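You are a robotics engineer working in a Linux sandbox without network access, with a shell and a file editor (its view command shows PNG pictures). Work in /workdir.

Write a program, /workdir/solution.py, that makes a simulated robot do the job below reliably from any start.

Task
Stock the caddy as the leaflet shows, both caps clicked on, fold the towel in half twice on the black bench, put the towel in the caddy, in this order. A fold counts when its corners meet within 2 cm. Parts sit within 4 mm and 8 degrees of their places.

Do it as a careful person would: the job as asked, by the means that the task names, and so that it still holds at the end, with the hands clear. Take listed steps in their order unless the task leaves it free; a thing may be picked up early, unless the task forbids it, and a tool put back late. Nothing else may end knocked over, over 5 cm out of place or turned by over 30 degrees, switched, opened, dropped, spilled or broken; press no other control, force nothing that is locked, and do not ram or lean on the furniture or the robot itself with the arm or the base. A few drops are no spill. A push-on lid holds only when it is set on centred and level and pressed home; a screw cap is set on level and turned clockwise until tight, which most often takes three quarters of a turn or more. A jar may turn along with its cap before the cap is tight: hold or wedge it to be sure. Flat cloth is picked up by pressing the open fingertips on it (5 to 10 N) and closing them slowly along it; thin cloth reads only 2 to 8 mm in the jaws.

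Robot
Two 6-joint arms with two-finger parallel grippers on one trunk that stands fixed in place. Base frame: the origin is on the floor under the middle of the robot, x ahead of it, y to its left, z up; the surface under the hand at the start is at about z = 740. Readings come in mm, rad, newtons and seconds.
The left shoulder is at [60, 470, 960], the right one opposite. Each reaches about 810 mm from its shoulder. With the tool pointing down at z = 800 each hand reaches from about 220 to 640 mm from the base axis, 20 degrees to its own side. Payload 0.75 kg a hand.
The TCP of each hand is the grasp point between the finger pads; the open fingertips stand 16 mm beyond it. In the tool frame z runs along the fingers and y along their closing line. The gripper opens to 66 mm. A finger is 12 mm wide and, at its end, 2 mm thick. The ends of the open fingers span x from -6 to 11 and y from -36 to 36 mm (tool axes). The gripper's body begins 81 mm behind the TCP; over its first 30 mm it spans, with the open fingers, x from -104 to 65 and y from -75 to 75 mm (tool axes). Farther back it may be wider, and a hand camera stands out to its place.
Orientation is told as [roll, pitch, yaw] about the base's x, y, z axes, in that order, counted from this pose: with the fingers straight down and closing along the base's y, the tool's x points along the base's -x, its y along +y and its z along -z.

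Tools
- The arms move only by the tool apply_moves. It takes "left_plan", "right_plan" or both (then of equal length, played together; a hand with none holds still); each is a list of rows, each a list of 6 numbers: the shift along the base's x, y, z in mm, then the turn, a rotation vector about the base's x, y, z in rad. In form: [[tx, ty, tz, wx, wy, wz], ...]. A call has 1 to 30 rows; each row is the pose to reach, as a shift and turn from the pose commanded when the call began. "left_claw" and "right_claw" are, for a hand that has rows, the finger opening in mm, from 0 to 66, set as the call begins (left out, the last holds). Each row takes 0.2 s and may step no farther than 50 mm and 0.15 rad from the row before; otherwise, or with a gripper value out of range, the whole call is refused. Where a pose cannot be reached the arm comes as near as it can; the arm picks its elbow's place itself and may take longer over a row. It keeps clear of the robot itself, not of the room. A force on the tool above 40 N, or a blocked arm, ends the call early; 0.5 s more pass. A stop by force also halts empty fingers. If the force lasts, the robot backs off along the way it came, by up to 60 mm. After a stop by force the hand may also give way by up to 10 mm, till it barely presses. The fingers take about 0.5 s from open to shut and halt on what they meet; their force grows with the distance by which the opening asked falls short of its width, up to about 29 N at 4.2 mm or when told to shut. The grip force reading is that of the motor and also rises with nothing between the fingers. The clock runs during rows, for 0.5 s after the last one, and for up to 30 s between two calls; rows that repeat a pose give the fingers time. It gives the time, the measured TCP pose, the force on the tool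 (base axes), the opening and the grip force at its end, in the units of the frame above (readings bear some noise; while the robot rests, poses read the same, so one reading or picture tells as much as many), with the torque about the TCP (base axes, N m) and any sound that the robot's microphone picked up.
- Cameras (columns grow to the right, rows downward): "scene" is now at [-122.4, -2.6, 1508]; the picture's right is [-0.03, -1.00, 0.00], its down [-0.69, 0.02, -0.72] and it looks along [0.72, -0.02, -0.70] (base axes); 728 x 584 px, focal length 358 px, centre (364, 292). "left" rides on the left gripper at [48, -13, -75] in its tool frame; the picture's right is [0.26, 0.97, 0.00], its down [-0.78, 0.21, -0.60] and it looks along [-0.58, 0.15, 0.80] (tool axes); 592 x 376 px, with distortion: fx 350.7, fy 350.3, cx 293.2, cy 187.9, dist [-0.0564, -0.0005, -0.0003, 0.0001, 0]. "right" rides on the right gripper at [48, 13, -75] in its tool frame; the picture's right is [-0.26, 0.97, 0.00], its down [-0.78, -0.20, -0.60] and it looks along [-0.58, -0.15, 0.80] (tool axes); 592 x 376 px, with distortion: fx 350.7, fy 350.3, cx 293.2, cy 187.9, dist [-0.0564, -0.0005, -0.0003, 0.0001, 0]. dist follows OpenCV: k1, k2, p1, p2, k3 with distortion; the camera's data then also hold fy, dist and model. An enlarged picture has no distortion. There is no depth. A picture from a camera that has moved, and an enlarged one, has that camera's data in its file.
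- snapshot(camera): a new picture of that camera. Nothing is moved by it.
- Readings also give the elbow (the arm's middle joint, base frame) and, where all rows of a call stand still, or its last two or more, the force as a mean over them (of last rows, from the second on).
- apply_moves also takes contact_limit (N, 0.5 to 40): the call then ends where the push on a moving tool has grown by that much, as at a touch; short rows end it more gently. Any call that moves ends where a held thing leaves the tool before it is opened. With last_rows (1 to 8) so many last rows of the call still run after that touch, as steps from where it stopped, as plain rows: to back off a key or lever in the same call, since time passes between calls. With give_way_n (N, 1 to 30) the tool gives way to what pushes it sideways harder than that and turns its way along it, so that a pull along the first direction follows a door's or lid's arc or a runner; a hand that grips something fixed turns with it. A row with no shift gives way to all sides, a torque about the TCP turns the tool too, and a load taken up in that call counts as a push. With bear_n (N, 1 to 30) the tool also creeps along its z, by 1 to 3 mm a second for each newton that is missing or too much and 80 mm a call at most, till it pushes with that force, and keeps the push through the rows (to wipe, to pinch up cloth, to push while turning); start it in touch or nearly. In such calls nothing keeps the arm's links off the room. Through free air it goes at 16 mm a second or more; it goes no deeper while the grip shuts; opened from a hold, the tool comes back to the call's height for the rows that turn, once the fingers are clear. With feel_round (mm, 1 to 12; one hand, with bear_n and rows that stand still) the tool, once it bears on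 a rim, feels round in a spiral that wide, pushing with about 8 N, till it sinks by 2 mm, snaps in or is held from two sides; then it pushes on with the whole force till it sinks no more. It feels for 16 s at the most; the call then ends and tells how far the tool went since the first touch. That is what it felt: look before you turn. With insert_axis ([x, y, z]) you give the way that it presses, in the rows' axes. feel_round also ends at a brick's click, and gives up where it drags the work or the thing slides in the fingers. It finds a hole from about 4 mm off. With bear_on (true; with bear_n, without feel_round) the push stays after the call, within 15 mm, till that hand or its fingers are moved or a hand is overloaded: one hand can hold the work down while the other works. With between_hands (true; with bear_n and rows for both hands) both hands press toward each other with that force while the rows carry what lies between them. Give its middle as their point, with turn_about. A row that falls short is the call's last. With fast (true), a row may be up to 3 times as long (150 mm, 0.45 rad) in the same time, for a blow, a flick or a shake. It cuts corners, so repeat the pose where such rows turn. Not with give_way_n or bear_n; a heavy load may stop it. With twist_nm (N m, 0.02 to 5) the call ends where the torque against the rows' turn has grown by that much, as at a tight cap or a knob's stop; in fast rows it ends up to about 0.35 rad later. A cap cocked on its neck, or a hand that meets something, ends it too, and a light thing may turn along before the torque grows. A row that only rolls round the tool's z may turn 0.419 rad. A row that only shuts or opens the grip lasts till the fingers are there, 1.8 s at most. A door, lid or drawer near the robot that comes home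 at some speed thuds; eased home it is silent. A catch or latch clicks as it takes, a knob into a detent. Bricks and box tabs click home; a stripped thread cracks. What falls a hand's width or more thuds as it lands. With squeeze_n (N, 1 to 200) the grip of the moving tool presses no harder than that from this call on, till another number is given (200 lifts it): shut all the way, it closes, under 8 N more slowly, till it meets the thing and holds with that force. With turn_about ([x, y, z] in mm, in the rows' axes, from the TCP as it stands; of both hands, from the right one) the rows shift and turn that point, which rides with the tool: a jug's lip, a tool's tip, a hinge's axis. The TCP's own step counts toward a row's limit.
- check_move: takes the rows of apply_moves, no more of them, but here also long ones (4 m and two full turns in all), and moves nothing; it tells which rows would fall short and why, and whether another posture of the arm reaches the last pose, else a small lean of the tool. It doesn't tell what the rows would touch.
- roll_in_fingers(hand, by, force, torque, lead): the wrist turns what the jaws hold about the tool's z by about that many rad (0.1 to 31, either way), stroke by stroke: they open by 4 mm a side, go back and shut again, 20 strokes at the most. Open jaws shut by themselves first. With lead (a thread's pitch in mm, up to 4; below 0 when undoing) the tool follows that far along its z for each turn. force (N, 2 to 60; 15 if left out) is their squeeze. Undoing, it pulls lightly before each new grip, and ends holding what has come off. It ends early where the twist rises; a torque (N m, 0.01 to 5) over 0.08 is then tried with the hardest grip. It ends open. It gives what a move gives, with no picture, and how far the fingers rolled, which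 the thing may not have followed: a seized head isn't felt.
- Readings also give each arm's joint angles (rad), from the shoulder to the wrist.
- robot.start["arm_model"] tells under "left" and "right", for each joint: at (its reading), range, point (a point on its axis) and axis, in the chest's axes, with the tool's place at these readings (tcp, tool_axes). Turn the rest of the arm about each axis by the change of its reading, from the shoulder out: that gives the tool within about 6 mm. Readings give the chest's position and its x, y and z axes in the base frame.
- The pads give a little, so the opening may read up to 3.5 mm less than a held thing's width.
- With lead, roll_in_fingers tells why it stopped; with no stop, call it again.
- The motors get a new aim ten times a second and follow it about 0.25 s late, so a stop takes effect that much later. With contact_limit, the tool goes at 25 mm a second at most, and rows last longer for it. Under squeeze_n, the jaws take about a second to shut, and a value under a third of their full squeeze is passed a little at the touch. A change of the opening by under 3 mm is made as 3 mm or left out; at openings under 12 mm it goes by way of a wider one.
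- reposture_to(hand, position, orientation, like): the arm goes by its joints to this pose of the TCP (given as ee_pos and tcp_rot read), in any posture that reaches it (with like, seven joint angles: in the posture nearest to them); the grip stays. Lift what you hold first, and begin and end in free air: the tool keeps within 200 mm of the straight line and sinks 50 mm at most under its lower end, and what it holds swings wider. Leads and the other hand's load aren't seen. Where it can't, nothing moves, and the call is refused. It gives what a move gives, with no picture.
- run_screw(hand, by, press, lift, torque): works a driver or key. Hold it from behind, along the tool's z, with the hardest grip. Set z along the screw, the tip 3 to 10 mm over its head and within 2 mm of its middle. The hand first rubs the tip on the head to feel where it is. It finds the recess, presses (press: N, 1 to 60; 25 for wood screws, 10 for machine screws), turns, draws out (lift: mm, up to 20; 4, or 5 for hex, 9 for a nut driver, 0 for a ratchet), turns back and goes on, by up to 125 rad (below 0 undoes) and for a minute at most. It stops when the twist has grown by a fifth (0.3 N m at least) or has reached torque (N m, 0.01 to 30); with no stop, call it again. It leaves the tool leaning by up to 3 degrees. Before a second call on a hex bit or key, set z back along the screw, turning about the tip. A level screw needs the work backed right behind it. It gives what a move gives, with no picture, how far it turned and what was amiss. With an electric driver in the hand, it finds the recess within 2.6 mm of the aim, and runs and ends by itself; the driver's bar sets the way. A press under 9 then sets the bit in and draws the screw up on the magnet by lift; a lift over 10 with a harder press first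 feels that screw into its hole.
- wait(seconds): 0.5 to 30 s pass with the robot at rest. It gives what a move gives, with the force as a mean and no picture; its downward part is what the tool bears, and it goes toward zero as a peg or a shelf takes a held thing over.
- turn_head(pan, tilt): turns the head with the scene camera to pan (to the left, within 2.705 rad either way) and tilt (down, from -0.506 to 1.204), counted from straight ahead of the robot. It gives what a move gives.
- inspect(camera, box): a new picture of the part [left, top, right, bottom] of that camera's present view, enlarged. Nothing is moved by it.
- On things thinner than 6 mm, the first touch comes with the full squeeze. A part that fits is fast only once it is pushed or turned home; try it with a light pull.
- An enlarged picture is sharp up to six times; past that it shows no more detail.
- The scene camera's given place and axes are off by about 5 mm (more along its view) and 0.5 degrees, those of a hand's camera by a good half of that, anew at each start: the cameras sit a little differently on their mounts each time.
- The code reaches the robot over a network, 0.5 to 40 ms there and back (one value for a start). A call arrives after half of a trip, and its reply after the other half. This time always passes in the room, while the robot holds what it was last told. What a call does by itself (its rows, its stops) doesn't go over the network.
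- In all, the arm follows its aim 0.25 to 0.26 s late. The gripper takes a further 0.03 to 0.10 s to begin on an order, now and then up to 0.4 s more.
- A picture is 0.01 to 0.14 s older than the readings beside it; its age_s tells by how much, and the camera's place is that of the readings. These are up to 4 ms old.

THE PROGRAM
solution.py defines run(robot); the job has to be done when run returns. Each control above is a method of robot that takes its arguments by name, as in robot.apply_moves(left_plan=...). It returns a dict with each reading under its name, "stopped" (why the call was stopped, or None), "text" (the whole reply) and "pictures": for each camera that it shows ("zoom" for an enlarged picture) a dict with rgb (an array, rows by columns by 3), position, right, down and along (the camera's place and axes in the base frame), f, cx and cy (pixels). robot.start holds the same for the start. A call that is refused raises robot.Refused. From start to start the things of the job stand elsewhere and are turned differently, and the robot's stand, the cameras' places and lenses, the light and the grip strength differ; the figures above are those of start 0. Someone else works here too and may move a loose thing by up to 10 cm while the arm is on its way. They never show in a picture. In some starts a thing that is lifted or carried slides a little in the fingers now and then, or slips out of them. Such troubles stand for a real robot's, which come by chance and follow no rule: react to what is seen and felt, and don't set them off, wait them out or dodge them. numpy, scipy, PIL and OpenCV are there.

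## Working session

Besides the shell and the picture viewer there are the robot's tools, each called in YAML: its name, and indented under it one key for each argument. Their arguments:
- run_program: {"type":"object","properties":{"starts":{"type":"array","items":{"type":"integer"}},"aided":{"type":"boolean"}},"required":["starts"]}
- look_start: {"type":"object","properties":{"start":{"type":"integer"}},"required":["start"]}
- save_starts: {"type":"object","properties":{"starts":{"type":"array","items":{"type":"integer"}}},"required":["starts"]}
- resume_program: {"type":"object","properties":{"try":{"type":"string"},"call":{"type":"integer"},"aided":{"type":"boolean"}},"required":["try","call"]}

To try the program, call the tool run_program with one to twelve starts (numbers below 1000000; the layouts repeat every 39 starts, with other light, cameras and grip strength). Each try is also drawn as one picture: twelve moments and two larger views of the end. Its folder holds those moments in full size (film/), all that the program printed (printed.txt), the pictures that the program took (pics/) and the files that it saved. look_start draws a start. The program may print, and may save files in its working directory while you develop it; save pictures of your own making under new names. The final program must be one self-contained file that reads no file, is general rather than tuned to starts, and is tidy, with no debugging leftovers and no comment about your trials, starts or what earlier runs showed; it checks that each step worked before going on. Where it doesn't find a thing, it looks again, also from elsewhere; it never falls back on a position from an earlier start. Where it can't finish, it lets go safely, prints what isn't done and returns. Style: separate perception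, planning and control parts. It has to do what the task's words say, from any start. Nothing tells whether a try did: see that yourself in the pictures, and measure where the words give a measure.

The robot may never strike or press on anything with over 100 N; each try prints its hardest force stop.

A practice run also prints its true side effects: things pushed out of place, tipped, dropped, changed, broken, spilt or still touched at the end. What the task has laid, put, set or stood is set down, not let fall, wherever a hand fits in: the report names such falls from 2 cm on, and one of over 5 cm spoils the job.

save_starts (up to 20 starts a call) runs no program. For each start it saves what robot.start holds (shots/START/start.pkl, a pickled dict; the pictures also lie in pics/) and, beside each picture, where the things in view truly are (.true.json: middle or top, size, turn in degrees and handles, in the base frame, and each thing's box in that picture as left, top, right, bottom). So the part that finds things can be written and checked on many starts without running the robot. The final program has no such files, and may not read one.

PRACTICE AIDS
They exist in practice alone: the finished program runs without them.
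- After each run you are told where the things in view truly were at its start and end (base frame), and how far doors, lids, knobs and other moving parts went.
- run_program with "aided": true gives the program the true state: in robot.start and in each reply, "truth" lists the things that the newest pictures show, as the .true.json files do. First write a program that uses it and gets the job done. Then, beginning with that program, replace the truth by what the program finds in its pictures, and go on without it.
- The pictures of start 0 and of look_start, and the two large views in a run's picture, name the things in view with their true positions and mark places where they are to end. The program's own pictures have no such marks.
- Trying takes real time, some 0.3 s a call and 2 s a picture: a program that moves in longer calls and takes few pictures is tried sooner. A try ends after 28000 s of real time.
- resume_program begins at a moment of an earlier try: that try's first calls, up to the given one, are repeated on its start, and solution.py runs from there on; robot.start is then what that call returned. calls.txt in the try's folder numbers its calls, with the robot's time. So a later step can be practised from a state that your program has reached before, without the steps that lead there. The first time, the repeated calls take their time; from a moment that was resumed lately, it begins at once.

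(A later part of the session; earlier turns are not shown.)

```bash
cd /workdir && sed -n 620,1200p solution.py
```

```text
    for yaw in np.radians(np.arange(-90, 90, 3)):
        outside = np.maximum(np.abs(x * np.cos(yaw) + y * np.sin(yaw)) - 165, np.abs(y * np.cos(yaw) - x * np.sin(yaw)) - 110)
        box = np.float32((outside < 0) - 1.0 * ((outside > 6) & (outside < 24)))
        scores = cv2.filter2D(plan, -1, box / (outside < 0).sum(), borderType=cv2.BORDER_CONSTANT)
        found.append((scores.max(), yaw, scores.argmax()))
    score, yaw, cell = max(found)
    middle = at_height(cells.reshape(-1, 3)[cell], BENCH)
    return [Pose(middle - 38 * along(way), turn(way * UP)) for way in (yaw, yaw + np.pi) if score > 0.2]


def towel_tint(view):
    return np.maximum(view.tint(39, 60, 0.45), view.tint(44, 66, 0.28, 190))


def hide_towel(view):
    view.hidden[cv2.dilate(np.uint8(towel_tint(view) > 0.5), np.ones((9, 9), np.uint8)) > 0] = 1.0


class Towel:
    """The outline of the towel, lying so many layers thick."""

    def __init__(self, view, layers=1, base=BENCH):
        pixels = largest_outline(towel_tint(view) > 0.5)
        if pixels is None:
            raise Failure("the towel is not to be seen")
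        self.top = base + layers * TOWEL_THICKNESS
        outline = view.at_level(pixels, self.top)
        outward = np.cross(np.roll(outline, -6, 0) - np.roll(outline, 6, 0), UP)
        outward *= np.sign(((outline - outline.mean(0)) * outward).sum())
        facing = ((view.eye - outline) * outward).sum(1) > 0
        outline[facing] = view.at_level(pixels[facing], base + 1.5)
        self.outline = outline * [1, 1, 0] + self.top * UP
        self.sighted = in_plain_sight(view, pixels)
        self.polygon = np.float32(self.outline[:, :2])
        self.area = cv2.contourArea(self.polygon)
        middle, lengthwise, self.length, self.width = enclosing_box(self.outline)
        self.middle = at_height(middle, self.top)
        self.left = max([lengthwise, -lengthwise, np.cross(UP, lengthwise), np.cross(lengthwise, UP)], key=lambda v: v[1])
        self.ahead = np.cross(self.left, UP)

    def corner(self, ahead, left):
        """The corner that lies farthest that way; each sign is 1 or -1."""
        return self.outline[np.argmax(self.outline @ (ahead * self.ahead + left * self.left))]

    def midway(self, a, b):
        """The point halfway along a short edge, from its near corner to its far one, and its direction there.

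        Where the robot's stand hides the near corner, the way is measured from the far one.
        """
        first, last = (int(np.linalg.norm(self.outline - corner, axis=1).argmin()) for corner in (a, b))
        ring, count = np.roll(self.outline, -first, 0), (last - first) % len(self.outline)
        run = ring[:count + 1] if count < len(ring) / 2 else np.roll(ring, -1, 0)[count - 1:][::-1]
        run = run[np.linspace(0, len(run) - 1, 9).astype(int)]
        marks = np.r_[0, np.cumsum(np.linalg.norm(np.diff(run, axis=0), axis=1))]
        whole = TOWEL_WIDTH if a[0] < STAND_SHADOW else marks[-1]
        before, middle, after = (vec(*(np.interp(share * whole, marks + whole - marks[-1], column) for column in run.T))
                                 for share in (0.25, 0.5, 0.75))
        return middle, unit(after - before)

    def depth(self, point, bridged=False):
        """How far inside the outline a point lies, below 0 outside; bridged leaves out the notches that parts make."""
        polygon = cv2.convexHull(self.polygon) if bridged else self.polygon
        return cv2.pointPolygonTest(polygon, (float(point[0]), float(point[1])), True)

    def edge(self, point, way, half_width=10.0, span=40.0):
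        """Where the line that runs this way through a point near the edge crosses it."""
        offsets = self.outline - point
        near = self.sighted & (np.abs(offsets @ np.cross(UP, way)) < half_width) & (np.abs(offsets @ way) < span)
        if near.sum() < 4:
            raise Failure("the towel's edge is not where it should be")
        return at_height(point + np.median(offsets[near] @ way) * way, self.top)


class Eyes:
    """The three cameras, with their colour casts and the hand cameras' mounting errors taken out."""

    def __init__(self, rig):
        self.rig = rig
        self.whole = View(self.picture("scene"))
        self.balance = {side: np.ones(3) for side in SIDES}
        self.balance["scene"] = grey_balance(self.whole.rgb[::3, ::3].reshape(-1, 3))
        self.mounts = {}

    def calibrate(self, arm, bare):
        """Learn a hand camera's colour cast from bare spots of the bench."""
        view = self.hand(arm)
        pixels = view.project(bare)
        pixels = pixels[view.shows(pixels) & (view.sample(view.hidden, pixels[:, None])[:, 0] == 0)]
        if len(pixels) > 20:
            self.balance[arm.side] = self.balance[arm.side] * grey_balance(view.sample(view.rgb, pixels[:, None])[:, 0])

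    def picture(self, camera):
        return self.rig.call("snapshot", camera=camera)["pictures"][camera]

    def scene(self, low, high):
        """The scene camera's view of the box between two corners, enlarged."""
        corners = [(x, y, z) for x in (low[0], high[0]) for y in (low[1], high[1]) for z in (low[2], high[2])]
        pixels = self.whole.project(corners)
        first = np.clip(pixels.min(0), 0, self.whole.size - 40)
        last = np.clip(pixels.max(0), first + 40, self.whole.size)
        picture = self.rig.call("inspect", camera="scene", box=[int(v) for v in (*first, *last)])["pictures"]["zoom"]
        return View(picture, self.balance["scene"])

    def around(self, point, half, height=60.0):
        return self.scene(point - [half, half, 0], point + [half, half, height])

    def hand(self, arm, skew=np.eye(3)):
        """A hand camera's view, the fingers blanked; skew is how the hand is turned from its reading."""
        view = View(self.picture(arm.side), self.balance[arm.side])
        position, rotation = arm.pose()
        read, view.tool = Pose(position, rotation), Pose(position, skew @ rotation)
        if self.mounts.get(arm) is None:
            self.mounts[arm] = find_mount(view, read, arm.opening)
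        fix = view.tool @ (self.mounts[arm] or Pose(np.zeros(3))).inverse() @ read.inverse()
        view.eye, view.axes = fix(view.eye), fix.axes @ view.axes
        hide_fingers(view, view.tool, arm.opening)
        return view


class Offset:
    """How far an arm's readings lie from the scene camera's, learned where both have seen a part."""

    def __init__(self):
        self.places, self.shifts = [], []

    def learn(self, seen, read):
        if norm(read - seen) < 45:
            self.places.append(seen)
            self.shifts.append(read - seen)

    def __call__(self, point):
        """A point of the scene camera's, as the arm reads it."""
        if not self.places:
            return point
        shifts = np.array(self.shifts)
        usual = np.linalg.norm(shifts - np.median(shifts, 0), axis=1) < 16
        if not usual.any():
            return point
        places = np.vstack([np.array(self.places)[usual], point])
        kinship = 100 + 64 * np.exp(-np.square(places[:, None] - places).sum(2) / (2 * 350.0 ** 2))
        return point + kinship[-1, :-1] @ np.linalg.solve(kinship[:-1, :-1] + 2 * np.eye(usual.sum()), shifts[usual])


# ======================================================================
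# Planning
# ======================================================================

class Chain:
    """Kinematics of one arm, and how its soft joints trail their aim."""

    MOVING = [0, 1, 3, 4, 5, 6]

    def __init__(self, start, side):
        model = start["arm_model"][side]
        origin, axes = np.array(start["chest position"]), np.array(start["chest axes"])
        self.home = np.array(model["at"])[self.MOVING]
        self.limits = np.array(model["range"])[self.MOVING]
        self.points = np.array(model["point"])[self.MOVING] @ axes + origin
        self.axes = [unit(a) for a in np.array(model["axis"])[self.MOVING] @ axes]
        self.tcp = np.array(model["tcp"]) @ axes + origin
        self.tool = turn(turn_of((np.array(model["tool_axes"]) @ axes).T))
        self.shoulder = self.points[1]
        self.hand_length = norm(self.tcp - self.points[4])
        self.upper_arm, self.forearm = norm(self.points[2] - self.shoulder), norm(self.points[4] - self.points[2])
        self.length = self.upper_arm + self.forearm

    def stretch(self, position, rotation):
        """How far the wrist is from the shoulder at this pose, as a share of the arm's length."""
        return norm(position - self.hand_length * rotation[:, 2] - self.shoulder) / self.length

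    def wrist_bend(self, position, rotation):
        """How far the tool points down from the forearm's line. A straight wrist may flip over."""
        way = position - self.hand_length * rotation[:, 2] - self.shoulder
        cosine = (way @ way + self.forearm ** 2 - self.upper_arm ** 2) / (2 * norm(way) * self.forearm)
        forearm_pitch = np.arctan2(-way[2], norm(way[:2])) + np.arccos(min(cosine, 1.0))
        return np.arctan2(-rotation[2, 2], rotation[:, 2] @ along(heading(way))) - forearm_pitch

    def least_lean(self, point):
        """How far the tool has to lean away from the shoulder to reach a point with ease."""
        leans, offset = np.arange(-0.3, 1.2, 0.02), point - self.shoulder
        wrist = np.hypot(norm(offset[:2]) - self.hand_length * np.sin(leans), offset[2] + self.hand_length * np.cos(leans))
        return min(leans[wrist < 0.95 * self.length], default=np.inf)

    def leaning(self, tips, yaw, tilt=np.eye(3), toward=None):
        """Tool axes at this yaw and tilt that lean no more than it takes to get the fingertips to a point.

        They lean toward the given heading, or else toward the yaw, which keeps both fingertips level.
        """
        hinge = np.cross(along(yaw if toward is None else toward), UP)
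        choices = [tilt @ turn(lean * hinge) @ tool_axes(yaw) for lean in np.arange(0, 1.0, 0.02)]
        return min(choices, key=lambda axes: max(0.955, self.stretch(tips - fingertip(axes), axes)))

    def reaching(self, tips, yaw):
        """Like leaning, but straight away from the shoulder, where the arm's readings err alike."""
        return self.leaning(tips, yaw, toward=self.outward(tips))

    def outward(self, point):
        return heading(point - self.shoulder)

    def forward(self, joints):
        """TCP, tool axes and Jacobian at these joint angles."""
        rot, shift, points, axes = np.eye(3), np.zeros(3), [], []
        for point, axis, angle in zip(self.points, self.axes, joints - self.home):
            points.append(rot @ point + shift)
            axes.append(rot @ axis)
            step = turn(axis * angle)
            shift = shift + rot @ (point - step @ point)
            rot = rot @ step
        tcp, axes = rot @ self.tcp + shift, np.array(axes)
        return tcp, rot @ self.tool, np.vstack([np.cross(axes, tcp - np.array(points)).T, axes.T])

    def inverse(self, position, rotation, joints):
        """Joint angles for a pose, found from a nearby posture."""
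        joints = np.array(joints, float)
        outward = position - self.hand_length * rotation[:, 2] - self.shoulder
        position = position - outward * max(0.0, 1 - 0.992 * self.length / norm(outward))
        for _ in range(25):
            tcp, axes, jacobian = self.forward(joints)
            error = np.r_[position - tcp, 200 * turn_of(rotation @ axes.T)]
            if np.abs(error).max() < 0.03:
                break
            jacobian[3:] *= 200
            step = np.linalg.solve(jacobian.T @ jacobian + 25 * np.eye(6), jacobian.T @ error)
            joints = np.clip(joints + step * min(1.0, 0.4 / np.abs(step).max()), *self.limits.T)
        return joints

    def trailing(self, position):
        """Per joint: its sag under gravity, and half the width of its friction band."""
        radius = norm((position - self.shoulder)[:2])
        sag = vec(0, 1.5 + 0.036 * radius, 9.5, 0, 1.5, 0)
        band = vec(4.5, 0.5 + 0.024 * radius, 8.5, 2.5, 2.0, 4.0)
        return sag / 1000, band / 1000


STAND_FRONT, STAND_TOP = 190.0, 835.0
FULL_STRETCH = 0.968


def fingertip(rotation):
    """From the TCP to the lowest point between the fingertips."""
    return rotation @ vec(2.5 + 5.5 * np.clip(-6 * rotation[2, 0], -1, 1), 0, 16)


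def hand_points(opening):
    """Points on the fingers, the gripper's body and the cameras, in the tool frame."""
    points = []
    for z in (16, 11, 5, -3, -13, -25, -40, -55, -70):
        back, front = np.interp(z, [-70, -55, 16], [-20, -30, -3]), np.interp(z, [-70, -55, -20, 16], [20, 27, 16, 8])
        for y in (opening / 2, opening / 2 + np.interp(z, [-42, 16], [25, 2])):
            points += [(x, side * y, z) for x in (back, (back + front) / 2, front) for side in (-1, 1)]
    points += [(x, y, -81) for x in (-40, -5, 30) for y in range(-75, 76, 25)]
    points += [(x, y, z) for x, z in ((52, -72), (62, -76), (66, -86), (52, -100), (38, -86)) for y in (-25, 0, 25)]
    points += [(x, y, -88) for x in (-104, -75) for y in (-21, 21)]
    return np.array(points, float)


def part_points(kind, foot):
    return foot + edge_ring(np.zeros(3), kind.solid.radius, 12)[:, :3]


class Obstacles:
    """What stands on the bench, as upright posts."""

    def __init__(self):
        self.posts = np.zeros((0, 4))

    def add(self, tops, radius):
        tops = np.reshape(tops, (-1, 3))
        self.posts = np.vstack([self.posts, np.c_[tops, np.full(len(tops), radius)]])

    def add_part(self, kind, foot):
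        for cloud in kind.solid.clouds:
            self.add(foot + cloud[:, 2].max() * UP, np.linalg.norm(cloud[:, :2], axis=1).max())

    def add_caddy(self, pose):
        self.add(pose(RIM_EDGES[::4, :3]), 6.0)
        self.add(pose([WELL, THICK_PEG, THIN_PEG]), 38.0)
        self.add(pose([at_height(THICK_PEG, 88), at_height(THIN_PEG, 110)]), 20.0)

    def add_towel(self, towel, near):
        spots = at_height(near, towel.top) + grid(64, 64, 0, step=4.0)
        self.add([spot for spot in spots if 2 < towel.depth(spot) < 36], 3.0)

    def shift(self, by):
        self.posts[:, :3] += by
        return self

    def clearance(self, points):
        """The least distance of these points from the posts and the robot's stand."""
        middle = points.mean(0)[:2]
        span = np.linalg.norm(points[:, :2] - middle, axis=1).max()
        posts = self.posts[np.linalg.norm(self.posts[:, :2] - middle, axis=1) < span + 70]
        points = points[points[:, 2] < STAND_TOP + 40]
        aside = np.linalg.norm(points[:, None, :2] - posts[:, :2], axis=2) - posts[:, 3]
        gaps = np.r_[np.c_[aside.ravel(), (points[:, None, 2] - posts[:, 2]).ravel()],
                     points[:, ::2] - [STAND_FRONT, STAND_TOP]]
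        return float(np.min(np.linalg.norm(np.maximum(gaps, 0), axis=1) + np.minimum(gaps.max(1), 0), initial=30.0))


class Grasp:
    """How the hand stands to a part that rests with the given axes. Yaw and lean are counted as if
    the part stood upright; shift moves the grip off its middle."""

    def __init__(self, kind, yaw, lean, shift=0.0, rest=np.eye(3)):
        self.kind, self.yaw, self.lean, self.shift, self.cost = kind, yaw, lean, shift, 0.0
        upright = tool_axes(yaw, lean)
        pad = upright @ vec(2, 0, 4 if kind.tall else 9)
        self.rotation = rest @ upright
        self.offset = rest @ at_height(shift * along(yaw) - pad, kind.tips - fingertip(upright)[2])
        self.opening = min(66.0, kind.width + (22 if kind.tall else 16))
        self.floor = min(0.0, *((cloud @ rest[2]).min() for cloud in kind.solid.clouds))
        self.near = 44.0 if rest[2, 2] < 0.9 else max(20.0, kind.solid.height + 8 - kind.tips)
        self.hover = max(self.near + 15, 76 - kind.tips)

    def tcp(self, foot, rise=0.0):
        """The TCP at a part with this foot, drawn back along the fingers till it is higher by rise."""
        return foot + self.offset + rise * self.rotation[:, 2] / self.rotation[2, 2]

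    def clearance(self, foot, obstacles):
        points = hand_points(self.opening)
        hand = points @ self.rotation.T
        heights = hand[:, 2] + self.offset[2] - self.floor
        if heights.min() < 3:
            return 0.0
        swept = np.vstack([hand + self.tcp(foot, rise) for rise in (0, 15, 30, 50)])
        return min(heights[points[:, 2] < -60].min() - 6, obstacles.clearance(swept))

    def stretch(self, chain, foot):
        return max(chain.stretch(self.tcp(foot, rise), self.rotation) for rise in (0, self.hover))


def rank_grasps(chain, kind, pose, obstacles, options):
    """Of options, each a cost, a yaw, a lean and a shift: the grasps that are in reach and clear, the best first."""
    grasps, best = [], np.inf
    for cost, *shape in sorted(options):
        if cost >= best + 0.4 or cost == np.inf:
            break
        grasp = Grasp(kind, *shape, pose.axes)
        stretch = grasp.stretch(chain, pose.origin)
        clearance = grasp.clearance(pose.origin, obstacles) if stretch < FULL_STRETCH else 0.0
        if clearance > 2:
            bend = chain.wrist_bend(grasp.tcp(pose.origin), grasp.rotation)
            grasp.cost = (cost + 0.006 * max(0.0, 14 - clearance) ** 2 + 8 * max(0.0, stretch - 0.95)
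                          + 4 * np.clip(0.3 - bend, 0, 0.3))
            grasps.append(grasp)
            best = min(best, grasp.cost)
    return sorted(grasps, key=lambda grasp: grasp.cost)


def plan_grasps(chain, kind, foot, obstacles, onward, shifts=(0.0,)):
    """Grasps of a standing part; onward(lean) is a lean's cost for what follows."""
    options = [(abs(lean) + onward(lean) + 0.2 * abs(swing) + 0.03 * abs(shift), chain.outward(foot) + swing, lean, shift)
               for lean in np.arange(-10, 28) * 0.04 for swing in np.radians(np.arange(-105, 106, 7.5)) for shift in shifts]
    return rank_grasps(chain, kind, Pose(foot), obstacles, options)


def plan_side_grasps(chain, kind, pose, obstacles, leans):
    """Grasps of a fallen part, with one of these leans for when it stands again."""
    options = []
    for lean in leans:
        for yaw in np.radians(np.arange(0, 360, 6)):
            _, closing, fingers = (pose.axes @ tool_axes(yaw, lean)).T
            tilt, swing = np.arccos(-fingers[2]), wrap(heading(closing) - np.pi / 2 - chain.outward(pose.origin))
            if tilt < 1.1 and abs(swing) < 2.2:
                cost = tilt ** 2 + lean ** 2 + 1.5 * abs(closing[2]) + 0.2 * abs(swing)
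                options += [(cost + 0.02 * shift, yaw, lean, -np.sign(lean) * shift) for shift in (0, 4, 8)]
    return rank_grasps(chain, kind, pose, obstacles, options)


def plan_standing(arm, kind, spots, obstacles):
    """For each lean at which the arm can stand a part on one of these spots: that spot, and the tool's axes."""
    places = {}
    for lean in np.arange(-16, 19) * 0.06:
        for spot in spots:
            options = [(abs(swing), arm.chain.outward(spot) + swing, lean, 0.0) for swing in np.arange(-4, 5) * 0.45]
            grasps = [grasp for grasp in rank_grasps(arm.chain, kind, Pose(spot), obstacles, options) if grasp.cost < 2]
            if grasps:
                places[lean] = spot, grasps[0].rotation
                break
    return places


class Relay:
    """The spots on the towel where one hand can leave a part for the other."""

    def __init__(self, giver, taker, towel, obstacles):
        spots = [spot for spot in towel.middle + grid(200, 200, 0, step=12.0) if towel.depth(spot) > 50]
        self.spots = [spot for spot in spots if spot[0] > STAND_FRONT + 90
                      and obstacles.clearance(spot + edge_ring(20 * UP, 45, 10)[:, :3]) > 18]
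        if not self.spots:
            raise Failure("there is no room on the towel to pass a part on")
        self.leans = np.array([[arm.chain.least_lean(arm.offset(spot) + 10 * UP) for spot in self.spots]
                               for arm in (giver, taker)]).clip(-1, 2)

    def costs(self, lean):
        giving, taking = self.leans
        return 10 * np.maximum(giving - lean, 0) + 1.3 * np.maximum(taking, 0) + 0.05 * np.maximum(giving - lean, taking)

    def cost(self, lean):
        return float(self.costs(lean).min())

    def spot(self, lean):
        return self.spots[int(np.argmin(self.costs(lean)))]

    def handy(self):
        """A few spots, ever nearer to the giver."""
        return [self.spot(lean) for lean in (1.0, 0.2, 0.0, -0.3)]


def plan_carry(kind, start, goal, obstacles):
    """The lowest level at which a part's foot gets from one place to another, even if it slides in the jaws.

    start and goal each give the part's foot and the tool's Pose.
    """
    (foot, tool), (end, end_tool) = start, goal
    hand = tool(hand_points(kind.width)) - foot
    swing = turn_of(end_tool.axes @ tool.axes.T)
    part = part_points(kind, (6 - kind.slide) * UP)
    for level in np.arange(max(foot[2], end[2]) + 18, BENCH + 140, 6.0):
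        shares = np.linspace(0, 1, 2 + int(norm(end - foot) / 15))
        feet = [at_height(foot + share * (end - foot), level) for share in shares]
        if all(obstacles.clearance(np.vstack([part, hand @ turn(share * swing).T]) + at) > 10
               for at, share in zip(feet, shares)):
            return level
    return BENCH + 140


# ======================================================================
# Control
# ======================================================================

class Arm:
    """One arm's state: what it reads and what it was told."""

    def __init__(self, rig, side):
        self.rig, self.side = rig, side
        self.chain = Chain(rig.readings, side)
        self.aim = None
        self.aim_known = False
        self.offset = Offset()
        self.held = None
        self.sinking = []

    def read(self, name):
        return self.rig.readings[f"{self.side}_{name}"]

    @property
    def opening(self):
        return self.read("opening")

    def pose(self):
        rotation = Rotation.from_euler("xyz", self.read("tcp_rot")).as_matrix() @ TOOL_DOWN
        return np.array(self.read("ee_pos"), float), rotation

    def joints(self):
        return self.chain.inverse(*self.pose(), np.array(self.read("joint angles"))[Chain.MOVING])

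    def guess_aim(self, pushing=0.0):
        """Reckon the commanded pose anew, after the robot changed it by itself."""
        position = self.pose()[0]
        joints = self.joints() - self.chain.trailing(position)[0]
        position, rotation, _ = self.chain.forward(joints)
        self.aim, self.aim_known = (position - pushing * UP, rotation), False

    def aims_for(self, poses, push=1.0):
        """Commands that bring the tool through these poses despite sag and, by the share push, friction."""
        joints = self.joints()
        sag, band = self.chain.trailing(self.pose()[0])
        lag = joints - self.chain.inverse(*self.aim, joints)
        drag = np.clip((sag - lag) / band, -1, 1)
        rest = lag - (sag - band * drag)
        aims = []
        for position, rotation in poses:
            target = self.chain.inverse(position, rotation, joints)
            drag = np.clip(drag + (target - joints) / 0.003, -1, 1)
            if self.aim_known:
                rest = rest * np.exp(-np.abs(target - joints) / 0.05)
            sag, band = self.chain.trailing(position)
            aims.append(self.chain.forward(target - (sag - push * band * drag) - rest)[:2])
            joints = target
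        return aims


class Rig:
    """The robot's controls, in absolute poses."""

    def __init__(self, robot):
        self.robot, self.readings = robot, robot.start
        self.arms = {side: Arm(self, side) for side in SIDES}
        self.left, self.right = self.arms["left"], self.arms["right"]
        for arm in self.arms.values():
            arm.guess_aim()

    def call(self, control, **arguments):
        reply = getattr(self.robot, control)(**arguments)
        if "left_ee_pos" in reply:
            self.readings = reply
        return reply

    def anchor(self, arm, unflip=False):
        """Make the commanded pose known again, and turn a flipped wrist back if told to. The hand must be in free air."""
        joints = list(arm.read("joint angles"))
        if unflip and joints[5] < 0:
            joints[4:] = 0.0, -joints[5], joints[0]
        elif arm.aim_known:
            return
        position, rotation = arm.aim
        angles = Rotation.from_matrix(rotation @ TOOL_DOWN).as_euler("xyz")
        try:
            reply = self.call("reposture_to", hand=arm.side, position=position.tolist(),
                              orientation=angles.tolist(), like=joints)
            arm.aim_known = not reply["stopped"]
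        except self.robot.Refused:
            pass

    def can_reach(self, arm, poses):
        rows = [np.r_[position - arm.aim[0], turn_of(rotation @ arm.aim[1].T)].tolist() for position, rotation in poses]
        reply = self.call("check_move", **{f"{arm.side}_plan": rows})
        return "fall short" not in reply["text"]

    def send(self, aims, **options):
        """Play commanded poses, a list for each arm, in calls of 30 rows at the most."""
        count = len(next(iter(aims.values())))
        for first in range(0, count, 30):
            plans = {}
            for arm, poses in aims.items():
                plans[f"{arm.side}_plan"] = [
                    np.r_[position - arm.aim[0], turn_of(rotation @ arm.aim[1].T)].tolist()
                    for position, rotation in poses[first:first + 30]]
            reply = self.call("apply_moves", **plans, **options)
            for arm, poses in aims.items():
                arm.aim = poses[min(first + 30, count) - 1]
                if reply["stopped"]:
                    arm.aim, arm.aim_known = arm.pose(), False
                elif "bear_n" in options or f"{arm.side} hand out of reach" in reply["text"]:
                    arm.guess_aim(options.get("bear_n", 0.0))
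            if reply["stopped"] or not all(arm.aim is poses[min(first + 30, count) - 1] for arm, poses in aims.items()):
                break
        return reply

    def follow(self, paths, speed=150.0, **options):
        """Move one or both tools through waypoints, starting and ending gently."""
        routes = {arm: [arm.pose()] + list(path) for arm, path in paths.items()}
        lengths = np.max([[max(norm(b[0] - a[0]), 270 * norm(turn_of(b[1] @ a[1].T)), 1e-3)
                           for a, b in zip(route, route[1:])] for route in routes.values()], axis=0)
        marks = np.r_[0, np.cumsum(lengths)]
        stations, done = [], 0.0
        while done < marks[-1]:
            done = min(marks[-1], done + min(0.2 * speed, 8 + done, 4 + 0.5 * (marks[-1] - done)))
            stations.append(done)
        aims = {}
        for arm, route in routes.items():
            poses = []
            for station in stations:
                i = min(np.searchsorted(marks, station) - 1, len(lengths) - 1)
                share, (p, r), (q, s) = (station - marks[i]) / lengths[i], route[i], route[i + 1]
                poses.append((p + share * (q - p), turn(share * turn_of(s @ r.T)) @ r))
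            aims[arm] = arm.aims_for(poses)
        return self.send(split_long_steps(aims), **options)

    def travel(self, paths, speed=240.0, **options):
        """Follow waypoints through free air."""
        reply = self.follow(paths, speed, **options)
        if reply["stopped"]:
            raise Failure(f"a move was cut short ({reply['stopped']})")

    def move(self, arm, position, rotation=None, **options):
        rotation = arm.pose()[1] if rotation is None else rotation
        return self.follow({arm: [(position, rotation)]}, **options)

    def settle(self, targets, within=1.5, tries=4):
        """Nudge the tools till their readings are at the targets; tells the error left."""
        for attempt in range(tries + 1):
            errors = {arm: max(norm(p - arm.pose()[0]), 100 * norm(turn_of(r @ arm.pose()[1].T)))
                      for arm, (p, r) in targets.items()}
            astray = {arm: [targets[arm]] for arm in targets if errors[arm] > within}
            if not astray or attempt == tries:
                break
            self.travel(astray)
        return max(errors.values())
```

```bash
cd /workdir && cat src/r_cloth.py src/s_job.py
```

```text
TOWEL_SIZES = [(410, 305), (410, 148), (210, 160)]
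FIRST_CREASE = vec(370, 150, BENCH + 7)
RIDGE_INSET, END_INSET, STACK_ASIDE = 16.0, 67.0, -13.0
RIDGE_AHEAD = {"left": 1.5, "right": -2.5}

# How the hanging towel is laid down: the fingertips' way to go and their height, and the fingers' tilt.
LAYING = [(230, 147), (197, 135), (165, 122), (133, 108)]
LAYING += [(155 * share, 145 * share ** 1.25) for share in np.linspace(0.72, 0, 9)]
LAYING_TILTS = np.interp([way for way, _ in LAYING], [0, 77, 155], [0.7, 0.85, 0.75])

# How the folded towel is drawn into the tray: the fingertips' way past its middle, their height and their tilt.
STOWING = [(-170, 118, 0.49), (-80, 118, 0.84), (10, 118, 0.84), (58, 55, 0.79), (70, 30, 0.52)]


class Pinch:
    """A way to take up cloth: the opening, the push, the fingers' tilt toward the cloth, how far in from
    the edge the inner finger stands, and how far the hand goes inward as it shuts. Shut, the fingers hold
    no more than shut_most unless the cloth has bunched; lifted, they hold between least and most."""

    def __init__(self, opening, force, tilt, reach, sweep, shut_most, least, most):
        self.opening, self.force, self.tilt, self.reach, self.sweep = opening, force, tilt, reach, sweep
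        self.shut_most, self.least, self.most = shut_most, least, most


RIDGE_PINCH = Pinch(54, 3.0, 0.0, 0, 0, 9.5, 1.5, 7.5)
END_PINCH = Pinch(60, 12, 0.105, 46, 0, 30, 5.5, 8.5)
STACK_PINCH = Pinch(66, 12, 0.26, 48, 28, 30, 7.5, 30)
P = {}  # dev


class Folder:
    """Folds the towel and lays it in the tray."""

    def __init__(self, rig, eyes, hands, stocker):
        self.rig, self.eyes, self.hands, self.stocker = rig, eyes, hands, stocker
        self.known = self.turned = self.stowed = False
        self.folds = self.misses = self.bunches = self.smoothings = 0
        self.holding = []

    # ---- looking

    def see(self):
        """The towel, as the scene camera sees it from close; its area tells how often it is folded."""
        self.hands.park(*self.rig.arms.values())
        rough = Towel(self.stocker.bench_view())
        folds = int(np.clip(np.round(np.log2(TOWEL_LENGTH * TOWEL_WIDTH / rough.area)), 0, 2))
        view = self.eyes.scene(rough.outline.min(0) - [45, 45, 30], rough.outline.max(0) + [45, 45, 30])
        towel = Towel(view, 2 ** folds)
        dev_towel(towel)  # dev
        return towel, folds

    def edge_by_hand(self, arm, edge, outward, layers):
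        """A point of the towel's edge that the arm expects here, as its camera finds it."""
        found = Towel(self.eyes.hand(arm), layers).edge(edge, outward, span=24)
        dev_log("edge", arm.side, found, "d", (found - edge) @ outward)  # dev
        return found

    def corrections(self, edges, layers):
        """Hover over edges, each a point, its outward direction and the hand's yaw; tells how far off they are."""
        self.hover({arm: (point + 2 * UP, arm.chain.reaching(point + 40 * UP, yaw))
                    for arm, (point, _, yaw) in edges.items()}, 40)
        return {arm: (self.edge_by_hand(arm, point, outward, layers) - point) * [1, 1, 0]
                for arm, (point, outward, _) in edges.items()}

    # ---- handling cloth; a spot is a place for the fingertips and the tool's axes there

    def guide(self, paths, speed):
        """Lead the fingertips through spots."""
        self.rig.travel({arm: [(tips - fingertip(axes), axes) for tips, axes in path]
                         for arm, path in paths.items()}, speed)

    def hover(self, spots, opening):
        """Bring the open fingertips to rest just over spots on the towel."""
        targets = {arm: (tips + 13 * UP - fingertip(axes), axes) for arm, (tips, axes) in spots.items()}
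        paths = {}
        for arm, (position, axes) in targets.items():
            here, now = arm.pose()
            paths[arm] = [(here + max(0.0, position[2] + 25 - here[2]) * UP, now),
                          (position + np.clip(here[2] - position[2], 25, 60) * UP, axes), (position, axes)]
        self.rig.travel(paths, **{f"{arm.side}_claw": float(opening) for arm in spots})
        self.rig.settle(targets, 2.0, 2)

    def pinch(self, spots, way, inward=np.zeros(3)):
        """Press the fingertips on spots and shut them slowly; tells how far off the spots they came down."""
        rig, arms = self.rig, list(spots)
        pressing = {"bear_n": way.force + 3 * min(self.misses, 2), "insert_axis": DOWN}
        rig.settle({arm: (tips + 10 * UP - fingertip(axes), axes) for arm, (tips, axes) in spots.items()}, 1.5, 3)
        self.guide({arm: [spot] for arm, spot in spots.items()}, 60)
        rig.stay(arms, 5, **pressing)
        strays = {arm: arm.pose()[0] + fingertip(axes) - tips for arm, (tips, axes) in spots.items()}
        dev_log("pressed", *strays.values())  # dev
        sweep = np.linspace(0, way.sweep, 9)[1:]
        rig.send({arm: [(arm.aim[0] + far * inward, arm.aim[1]) for far in sweep] for arm in arms},
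                 squeeze_n=6, **pressing, **{f"{arm.side}_claw": 0.0 for arm in arms})
        self.holding = list(arms)
        rig.claw(arms, 0, 2, squeeze_n=200, **pressing)
        self.holding.sort(key=lambda arm: -arm.opening)
        bunched = self.holding[0].opening > way.shut_most
        grips = {arm: arm.pose()[0] + fingertip(axes) for arm, (_, axes) in spots.items()}
        self.guide({arm: [(grips[arm] + 25 * UP + 8 * inward, axes)] for arm, (_, axes) in spots.items()}, 60)
        dev_log("RES op", *[arm.opening for arm in arms])  # dev
        missed = min(arm.opening for arm in arms) < way.least
        bunched = bunched or max(arm.opening for arm in arms) > way.most
        if missed or bunched and self.bunches < 2:
            self.misses, self.bunches = self.misses + missed, self.bunches + bunched
            self.guide({arm: [(grips[arm] + 3 * UP, axes)] for arm, (_, axes) in spots.items()}, 60)
            self.release(way.opening)
            raise Failure("the fingers did not catch the towel cleanly")
        self.misses = self.bunches = 0
        for arm in arms:
            rig.anchor(arm)
        return strays

    def take_edge(self, arm, edge, outward, layers, way):
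        """Pinch up all layers at a point of the edge, one finger on the bench; tells how far off it came down."""
        yaw = heading(outward) + np.pi / 2
        yaw += np.pi * (np.cos(yaw - arm.chain.outward(edge)) < 0)
        tilt = turn(way.tilt * np.cross(UP, outward))

        def spot(edge):
            tips = at_height(edge - outward * (way.reach - way.opening / 2 * np.cos(way.tilt)),
                             BENCH + max(way.opening / 2 * np.sin(way.tilt), 4.5 * layers))
            return tips, arm.chain.leaning(tips, yaw, tilt)

        self.hover({arm: spot(edge)}, way.opening)
        return self.pinch({arm: spot(self.edge_by_hand(arm, edge, outward, layers))}, way, -outward)[arm]

    def release(self, opening, stroke=np.zeros(3)):
        """Open the fingers and stroke the pinched cloth flat with the inner one as they leave.

        Of two hands, the one that pinched up more goes first, past the towel's edge: the other keeps
        the towel from coming along if it has caught on a fingertip.
        """
        arms = list(self.holding)
        for arm in arms:
            self.rig.claw([arm], opening, 2)
            self.holding.remove(arm)
            position, axes = arm.pose()
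            aside = 50 * axes[:, 0] * [1, 1, 0] * (len(arms) > 1)
            off = stroke + 12 * unit(stroke) + 25 * UP
            self.rig.travel({arm: [(position + step, axes) for step in (stroke, off + aside)]}, 110)
            self.rig.travel({arm: [(arm.pose()[0] + 35 * UP, arm.pose()[1])]}, 110, **{f"{arm.side}_claw": 60.0})
        self.hands.park(*arms)

    def drop(self, arm):
        """Let go of the cloth, if the hand has it, from low down."""
        if arm in self.holding:
            self.holding.remove(arm)
            position = arm.pose()[0]
            self.rig.move(arm, at_height(position, min(position[2], BENCH + 60)), speed=80)
            self.rig.claw([arm], 44, 2)

    def rub(self, spots, shift, angle=0.0):
        """Press the open fingertips on spots of the towel, and slide or turn it under them."""
        pressing = {"bear_n": 6, "insert_axis": DOWN}
        self.hover(spots, 60)
        self.guide({arm: [spot] for arm, spot in spots.items()}, 60)
        self.rig.stay(list(spots), 5, **pressing)
        shares = np.linspace(0, 0.5, 17 if angle else 6)[1:]
        for _ in range(2):
            self.rig.send({arm: [(arm.aim[0] + share * shift, turn(share * angle * UP) @ arm.aim[1])
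                                 for share in shares] for arm in spots}, **pressing)
        self.rig.follow({arm: [(arm.pose()[0] + 40 * UP, arm.pose()[1])] for arm in spots})
        self.hands.park(*spots)

    # ---- the steps

    def smooth(self, towel):
        """Draw a pleat out of the open towel, by one half of it."""
        if TOWEL_LENGTH - towel.length > TOWEL_WIDTH - towel.width:
            way, size, whole, asides = towel.left, towel.length, TOWEL_LENGTH, {self.rig.left: 0}
        else:
            way, size, whole = towel.ahead * (1 if towel.middle[0] < 440 else -1), towel.width, TOWEL_WIDTH
            asides = {arm: 135 * SIDES[arm.side] for arm in self.rig.arms.values()}
        shift, spots = min(whole + 22 - size, 120) * way, {}
        for arm, aside in asides.items():
            tips = at_height(arm.offset(towel.middle + (size / 2 - 45) * way + aside * towel.left), towel.top)
            choices = [arm.chain.leaning(at, 0.0) for at in (tips, tips + shift)]
            spots[arm] = tips, max(choices, key=lambda axes: axes[2, 2])
        self.rub(spots, shift)

    def find_middle_line(self, towel):
        """The spots at both ends of the open towel's middle line, found by each hand's camera; and the ways inward."""
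        handy = 1 if towel.middle[0] < 413 else -1
        edges, inward, hems, spots = {}, {}, {}, {}
        for arm in self.rig.arms.values():
            side = SIDES[arm.side]
            middle, ahead = towel.midway(towel.corner(-1, side), towel.corner(1, side))
            edges[arm], inward[arm] = middle + RIDGE_AHEAD[arm.side] * ahead, side * np.cross(ahead, UP)
            hems[arm] = towel.edge(towel.corner(handy, side) + 30 * inward[arm], handy * ahead), handy * ahead
        shifts = self.corrections({arm: (arm.offset(hem), way, heading(inward[arm]))
                                   for arm, (hem, way) in hems.items()}, 1)
        dev_log("RES sh", *[round(s[0], 1) for s in shifts.values()])  # dev
        for arm, (hem, _) in hems.items():
            edges[arm] = towel.edge(edges[arm], -inward[arm]) + arm.offset(hem) - hem + shifts[arm]
            tips = at_height(edges[arm] + RIDGE_INSET * inward[arm], towel.top + 1)
            spots[arm] = tips, arm.chain.leaning(tips, heading(inward[arm]))
        self.hover(spots, RIDGE_PINCH.opening)
        for arm, (tips, axes) in spots.items():
            found = self.edge_by_hand(arm, edges[arm], -inward[arm], 1)
            spots[arm] = tips + (found - edges[arm]) * [1, 1, 0], axes
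        return spots, inward

    def fold_lengthwise(self, towel):
        """Lift the towel by its middle line with both hands, and lay it down doubled."""
        front = min(towel.corner(-1, 1)[0], towel.corner(-1, -1)[0], self.stocker.caddy([-TRAY_HALF[0], 0, 0])[0] - 8)
        crease = np.maximum(FIRST_CREASE, [front + 20, 0, 0])
        spots, inward = self.find_middle_line(towel)
        self.pinch(spots, RIDGE_PINCH)
        paths = {}
        for arm, (tips, _) in spots.items():
            side, high = SIDES[arm.side], at_height(tips, BENCH + 160)
            end = at_height(arm.offset(crease + [0, side * (TOWEL_LENGTH / 2 - RIDGE_INSET - 1), 0]), crease[2])
            paths[arm] = [(high, arm.chain.leaning(high, heading(inward[arm])))]
            for (way, height), tilt in zip(LAYING, LAYING_TILTS):
                tips = end + [way, 0, height]
                paths[arm].append((tips, arm.chain.leaning(tips, -side * np.pi / 2, turn([0, -tilt, 0]))))
        self.guide({arm: path[:2] for arm, path in paths.items()}, 120)
        self.guide({arm: path[2:] for arm, path in paths.items()}, 80)
        self.release(24, vec(-22, 0, 0))

    def fold_across(self, strip):
        """Carry the strip's left end over onto its right end."""
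        arm, way = self.rig.left, END_PINCH
        hems = [strip.edge(strip.corner(1, side) - 35 * side * strip.left, strip.ahead) for side in (1, -1)]
        left = unit(hems[0] - hems[1])
        ahead = np.cross(left, UP)
        moving, lying = (strip.edge(hem + 35 * side * left - END_INSET * ahead, side * left)
                         for hem, side in zip(hems, (1, -1)))
        goal = arm.offset(lying)
        goal = goal + self.corrections({arm: (goal, -left, heading(ahead))}, 2)[arm]
        stray = self.take_edge(arm, arm.offset(moving), left, 2, way)
        rest = Towel(self.eyes.around(lying, 130, 10), 2)
        drawn = rest.edge(lying, -left, 20) - lying
        hem = hems[1] + drawn
        goal = goal + 1.45 * drawn + rest.edge(hem, ahead) - hem + (stray @ ahead + 1.5) * ahead
        position, axes = arm.pose()
        start, end = position + fingertip(axes), at_height(goal + (way.reach + 7.5) * left, BENCH + 30)
        landing = arm.chain.reaching(at_height(end - 30 * left, BENCH + 60), heading(ahead))
        swing, shares = turn_of(landing @ axes.T), np.linspace(0.05, 1, 20)
        heights = np.interp(shares, [0, 0.15, 0.6, 1], [start[2], BENCH + 65, BENCH + 65, BENCH + 52])
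        path = [(at_height(start + share * (end - start), height), turn(share * swing) @ axes)
                for share, height in zip(shares, heights)]
        self.guide({arm: path}, 100)
        self.rig.settle({arm: (path[-1][0] - fingertip(landing), landing)}, 1.5, 2)
        self.guide({arm: [(end, landing)]}, 60)
        self.release(44, -30 * left)

    def swivel(self, stack):
        """Press on the folded towel and turn it round where it lies, its closed end toward the caddy."""
        arm = self.rig.left
        tips = at_height(arm.offset(stack.middle), stack.top)
        self.rub({arm: (tips, tool_axes(arm.chain.outward(tips) - np.pi / 2))}, np.zeros(3), np.pi)

    def stow(self, stack):
        """Take the folded towel by its closed end and draw it over the rim into the tray."""
        arm, tray = self.stocker.arm, self.stocker.caddy_by_arm()
        outward, drawn = -stack.left, -tray.axes[:, 1]
        edge = stack.edge((stack.corner(1, -1) + stack.corner(-1, -1)) / 2 + STACK_ASIDE * stack.ahead, outward)
        self.take_edge(arm, arm.offset(edge), outward, 4, STACK_PINCH)
        position, axes = arm.pose()
        square = tool_axes(heading(tray.axes[:, 0]))
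        path = [(at_height(position + fingertip(axes) + 40 * outward, BENCH + 45), axes)]
        path += [(at_height(tray([STACK_ASIDE, 0, 0]) + far * drawn, BENCH + height),
                  turn(tilt * np.cross(drawn, UP)) @ square) for far, height, tilt in STOWING]
        self.guide({arm: path[:2]}, 110)
        self.guide({arm: path[2:4]}, 80)
        self.guide({arm: path[4:]}, 80)
        self.release(40)

    def advance(self):
        """One step toward the folded towel in the tray, and a look at what came of it."""
        self.stocker.track_caddy()
        towel, folds = self.see()
        pleated = towel.length < TOWEL_LENGTH - 15 or towel.width < TOWEL_WIDTH - 10
        if folds == 0 and pleated and self.smoothings < 3:
            self.smoothings += 1
            self.smooth(towel)
        elif folds == 0:
            self.fold_lengthwise(towel)
        elif folds == 1:
            self.fold_across(towel)
        elif not self.turned:
            self.swivel(towel)
            self.turned = True
        else:
            self.stow(towel)
        towel, folds = self.see()
        if folds == 2 and self.turned and not self.stowed and towel.middle[1] > -200: dev_rep("W", self.rig, True)  # dev
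        self.stowed = folds == 2 and np.abs(self.stocker.caddy.inverse()(towel.middle)[:2]).max() < 50
        dev_log("RES is", round(towel.length), round(towel.width))  # dev
        if not self.stowed and not np.allclose([towel.length, towel.width], TOWEL_SIZES[folds], atol=35):
            raise Failure(f"the towel measures {towel.length:.0f} by {towel.width:.0f} mm")
        self.folds = folds


class Job:
    """The whole task; each step is checked, and tried again where it went wrong."""

    def __init__(self, robot):
        self.troubles = (Failure, robot.Refused)
        self.rig = Rig(robot)
        self.eyes = Eyes(self.rig)
        self.hands = Hands(self.rig, self.eyes)
        self.stocker = Stocker(self.rig, self.eyes, self.hands)
        self.folder = Folder(self.rig, self.eyes, self.hands, self.stocker)

    def prepare(self):
        """Find the things, and show each hand camera its fingers against the bright towel."""
        for arm in self.rig.arms.values():
            self.rig.anchor(arm)
        self.stocker.survey()
        towel, caddy = self.stocker.towel, self.stocker.caddy
        bare = [spot for spot in towel.middle + grid(300, 400, 0, step=10.0)
                if -120 < towel.depth(spot) < -25 and spot[0] > towel.middle[0] - 100 and caddy.inverse()(spot)[1] > 135]
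        for arm in self.rig.arms.values():
            position = towel.middle + 90 * SIDES[arm.side] * towel.left - 60 * towel.ahead + 130 * UP
            lean = max(0.0, arm.chain.least_lean(position) + 0.1)
            self.rig.travel({arm: [(position, tool_axes(arm.chain.outward(position) / 2, lean))]})
            self.eyes.calibrate(arm, bare)
            self.hands.park(arm)
        self.folder.known = True

    def free_hands(self):
        """Set down whatever is held, and take the hands out of the way."""
        for arm in self.rig.arms.values():
            for step in (self.stocker.put_aside, self.folder.drop, self.hands.park):
                try:
                    step(arm)
                except self.troubles as trouble:
                    dev_log("RES FREE", str(trouble)[:70])  # dev
                    print(f"While freeing the {arm.side} hand: {trouble}")

    def keep_at(self, step, is_done, setbacks):
        """Repeat a step till its work is seen to be done; tells whether it is."""
        for _ in range(setbacks + 5):
            try:
                step()
            except self.troubles as trouble:
                print(f"Setback: {trouble}")
                dev_log("RES FAIL", self.rig.calls, str(trouble)[:70]); dev_bench(self.rig)  # dev
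                self.free_hands()
                setbacks -= 1
            if is_done() or setbacks < 0:
                break
        return is_done()

    def do(self):
        """Work through the task in its order; gives what is left undone."""
        stocker, folder = self.stocker, self.folder
        steps = [("finding the things", self.prepare, lambda: folder.known, 2)]
        steps += [(seat.name, lambda seat=seat: stocker.advance(seat), lambda seat=seat: seat in stocker.filled, 5) for seat in LEAFLET]
        steps += [("the towel's first fold", folder.advance, lambda: folder.folds >= 1, 3),
                  ("the towel's second fold", folder.advance, lambda: folder.folds >= 2, 3),
                  ("the towel in the caddy", folder.advance, lambda: folder.stowed, 3)]
        while steps and self.keep_at(*steps[0][1:]):
            dev_step(steps[0][0], self)  # dev
            steps.pop(0)
        self.free_hands()
        return [step[0] for step in steps]


def run(robot):
    dev_variant()  # dev
    undone = Job(robot).do()
    dev_log("RES undone", len(undone))  # dev
    print("Not done: " + "; ".join(undone) + "." if undone else "The caddy is stocked and the folded towel lies in it.")
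```

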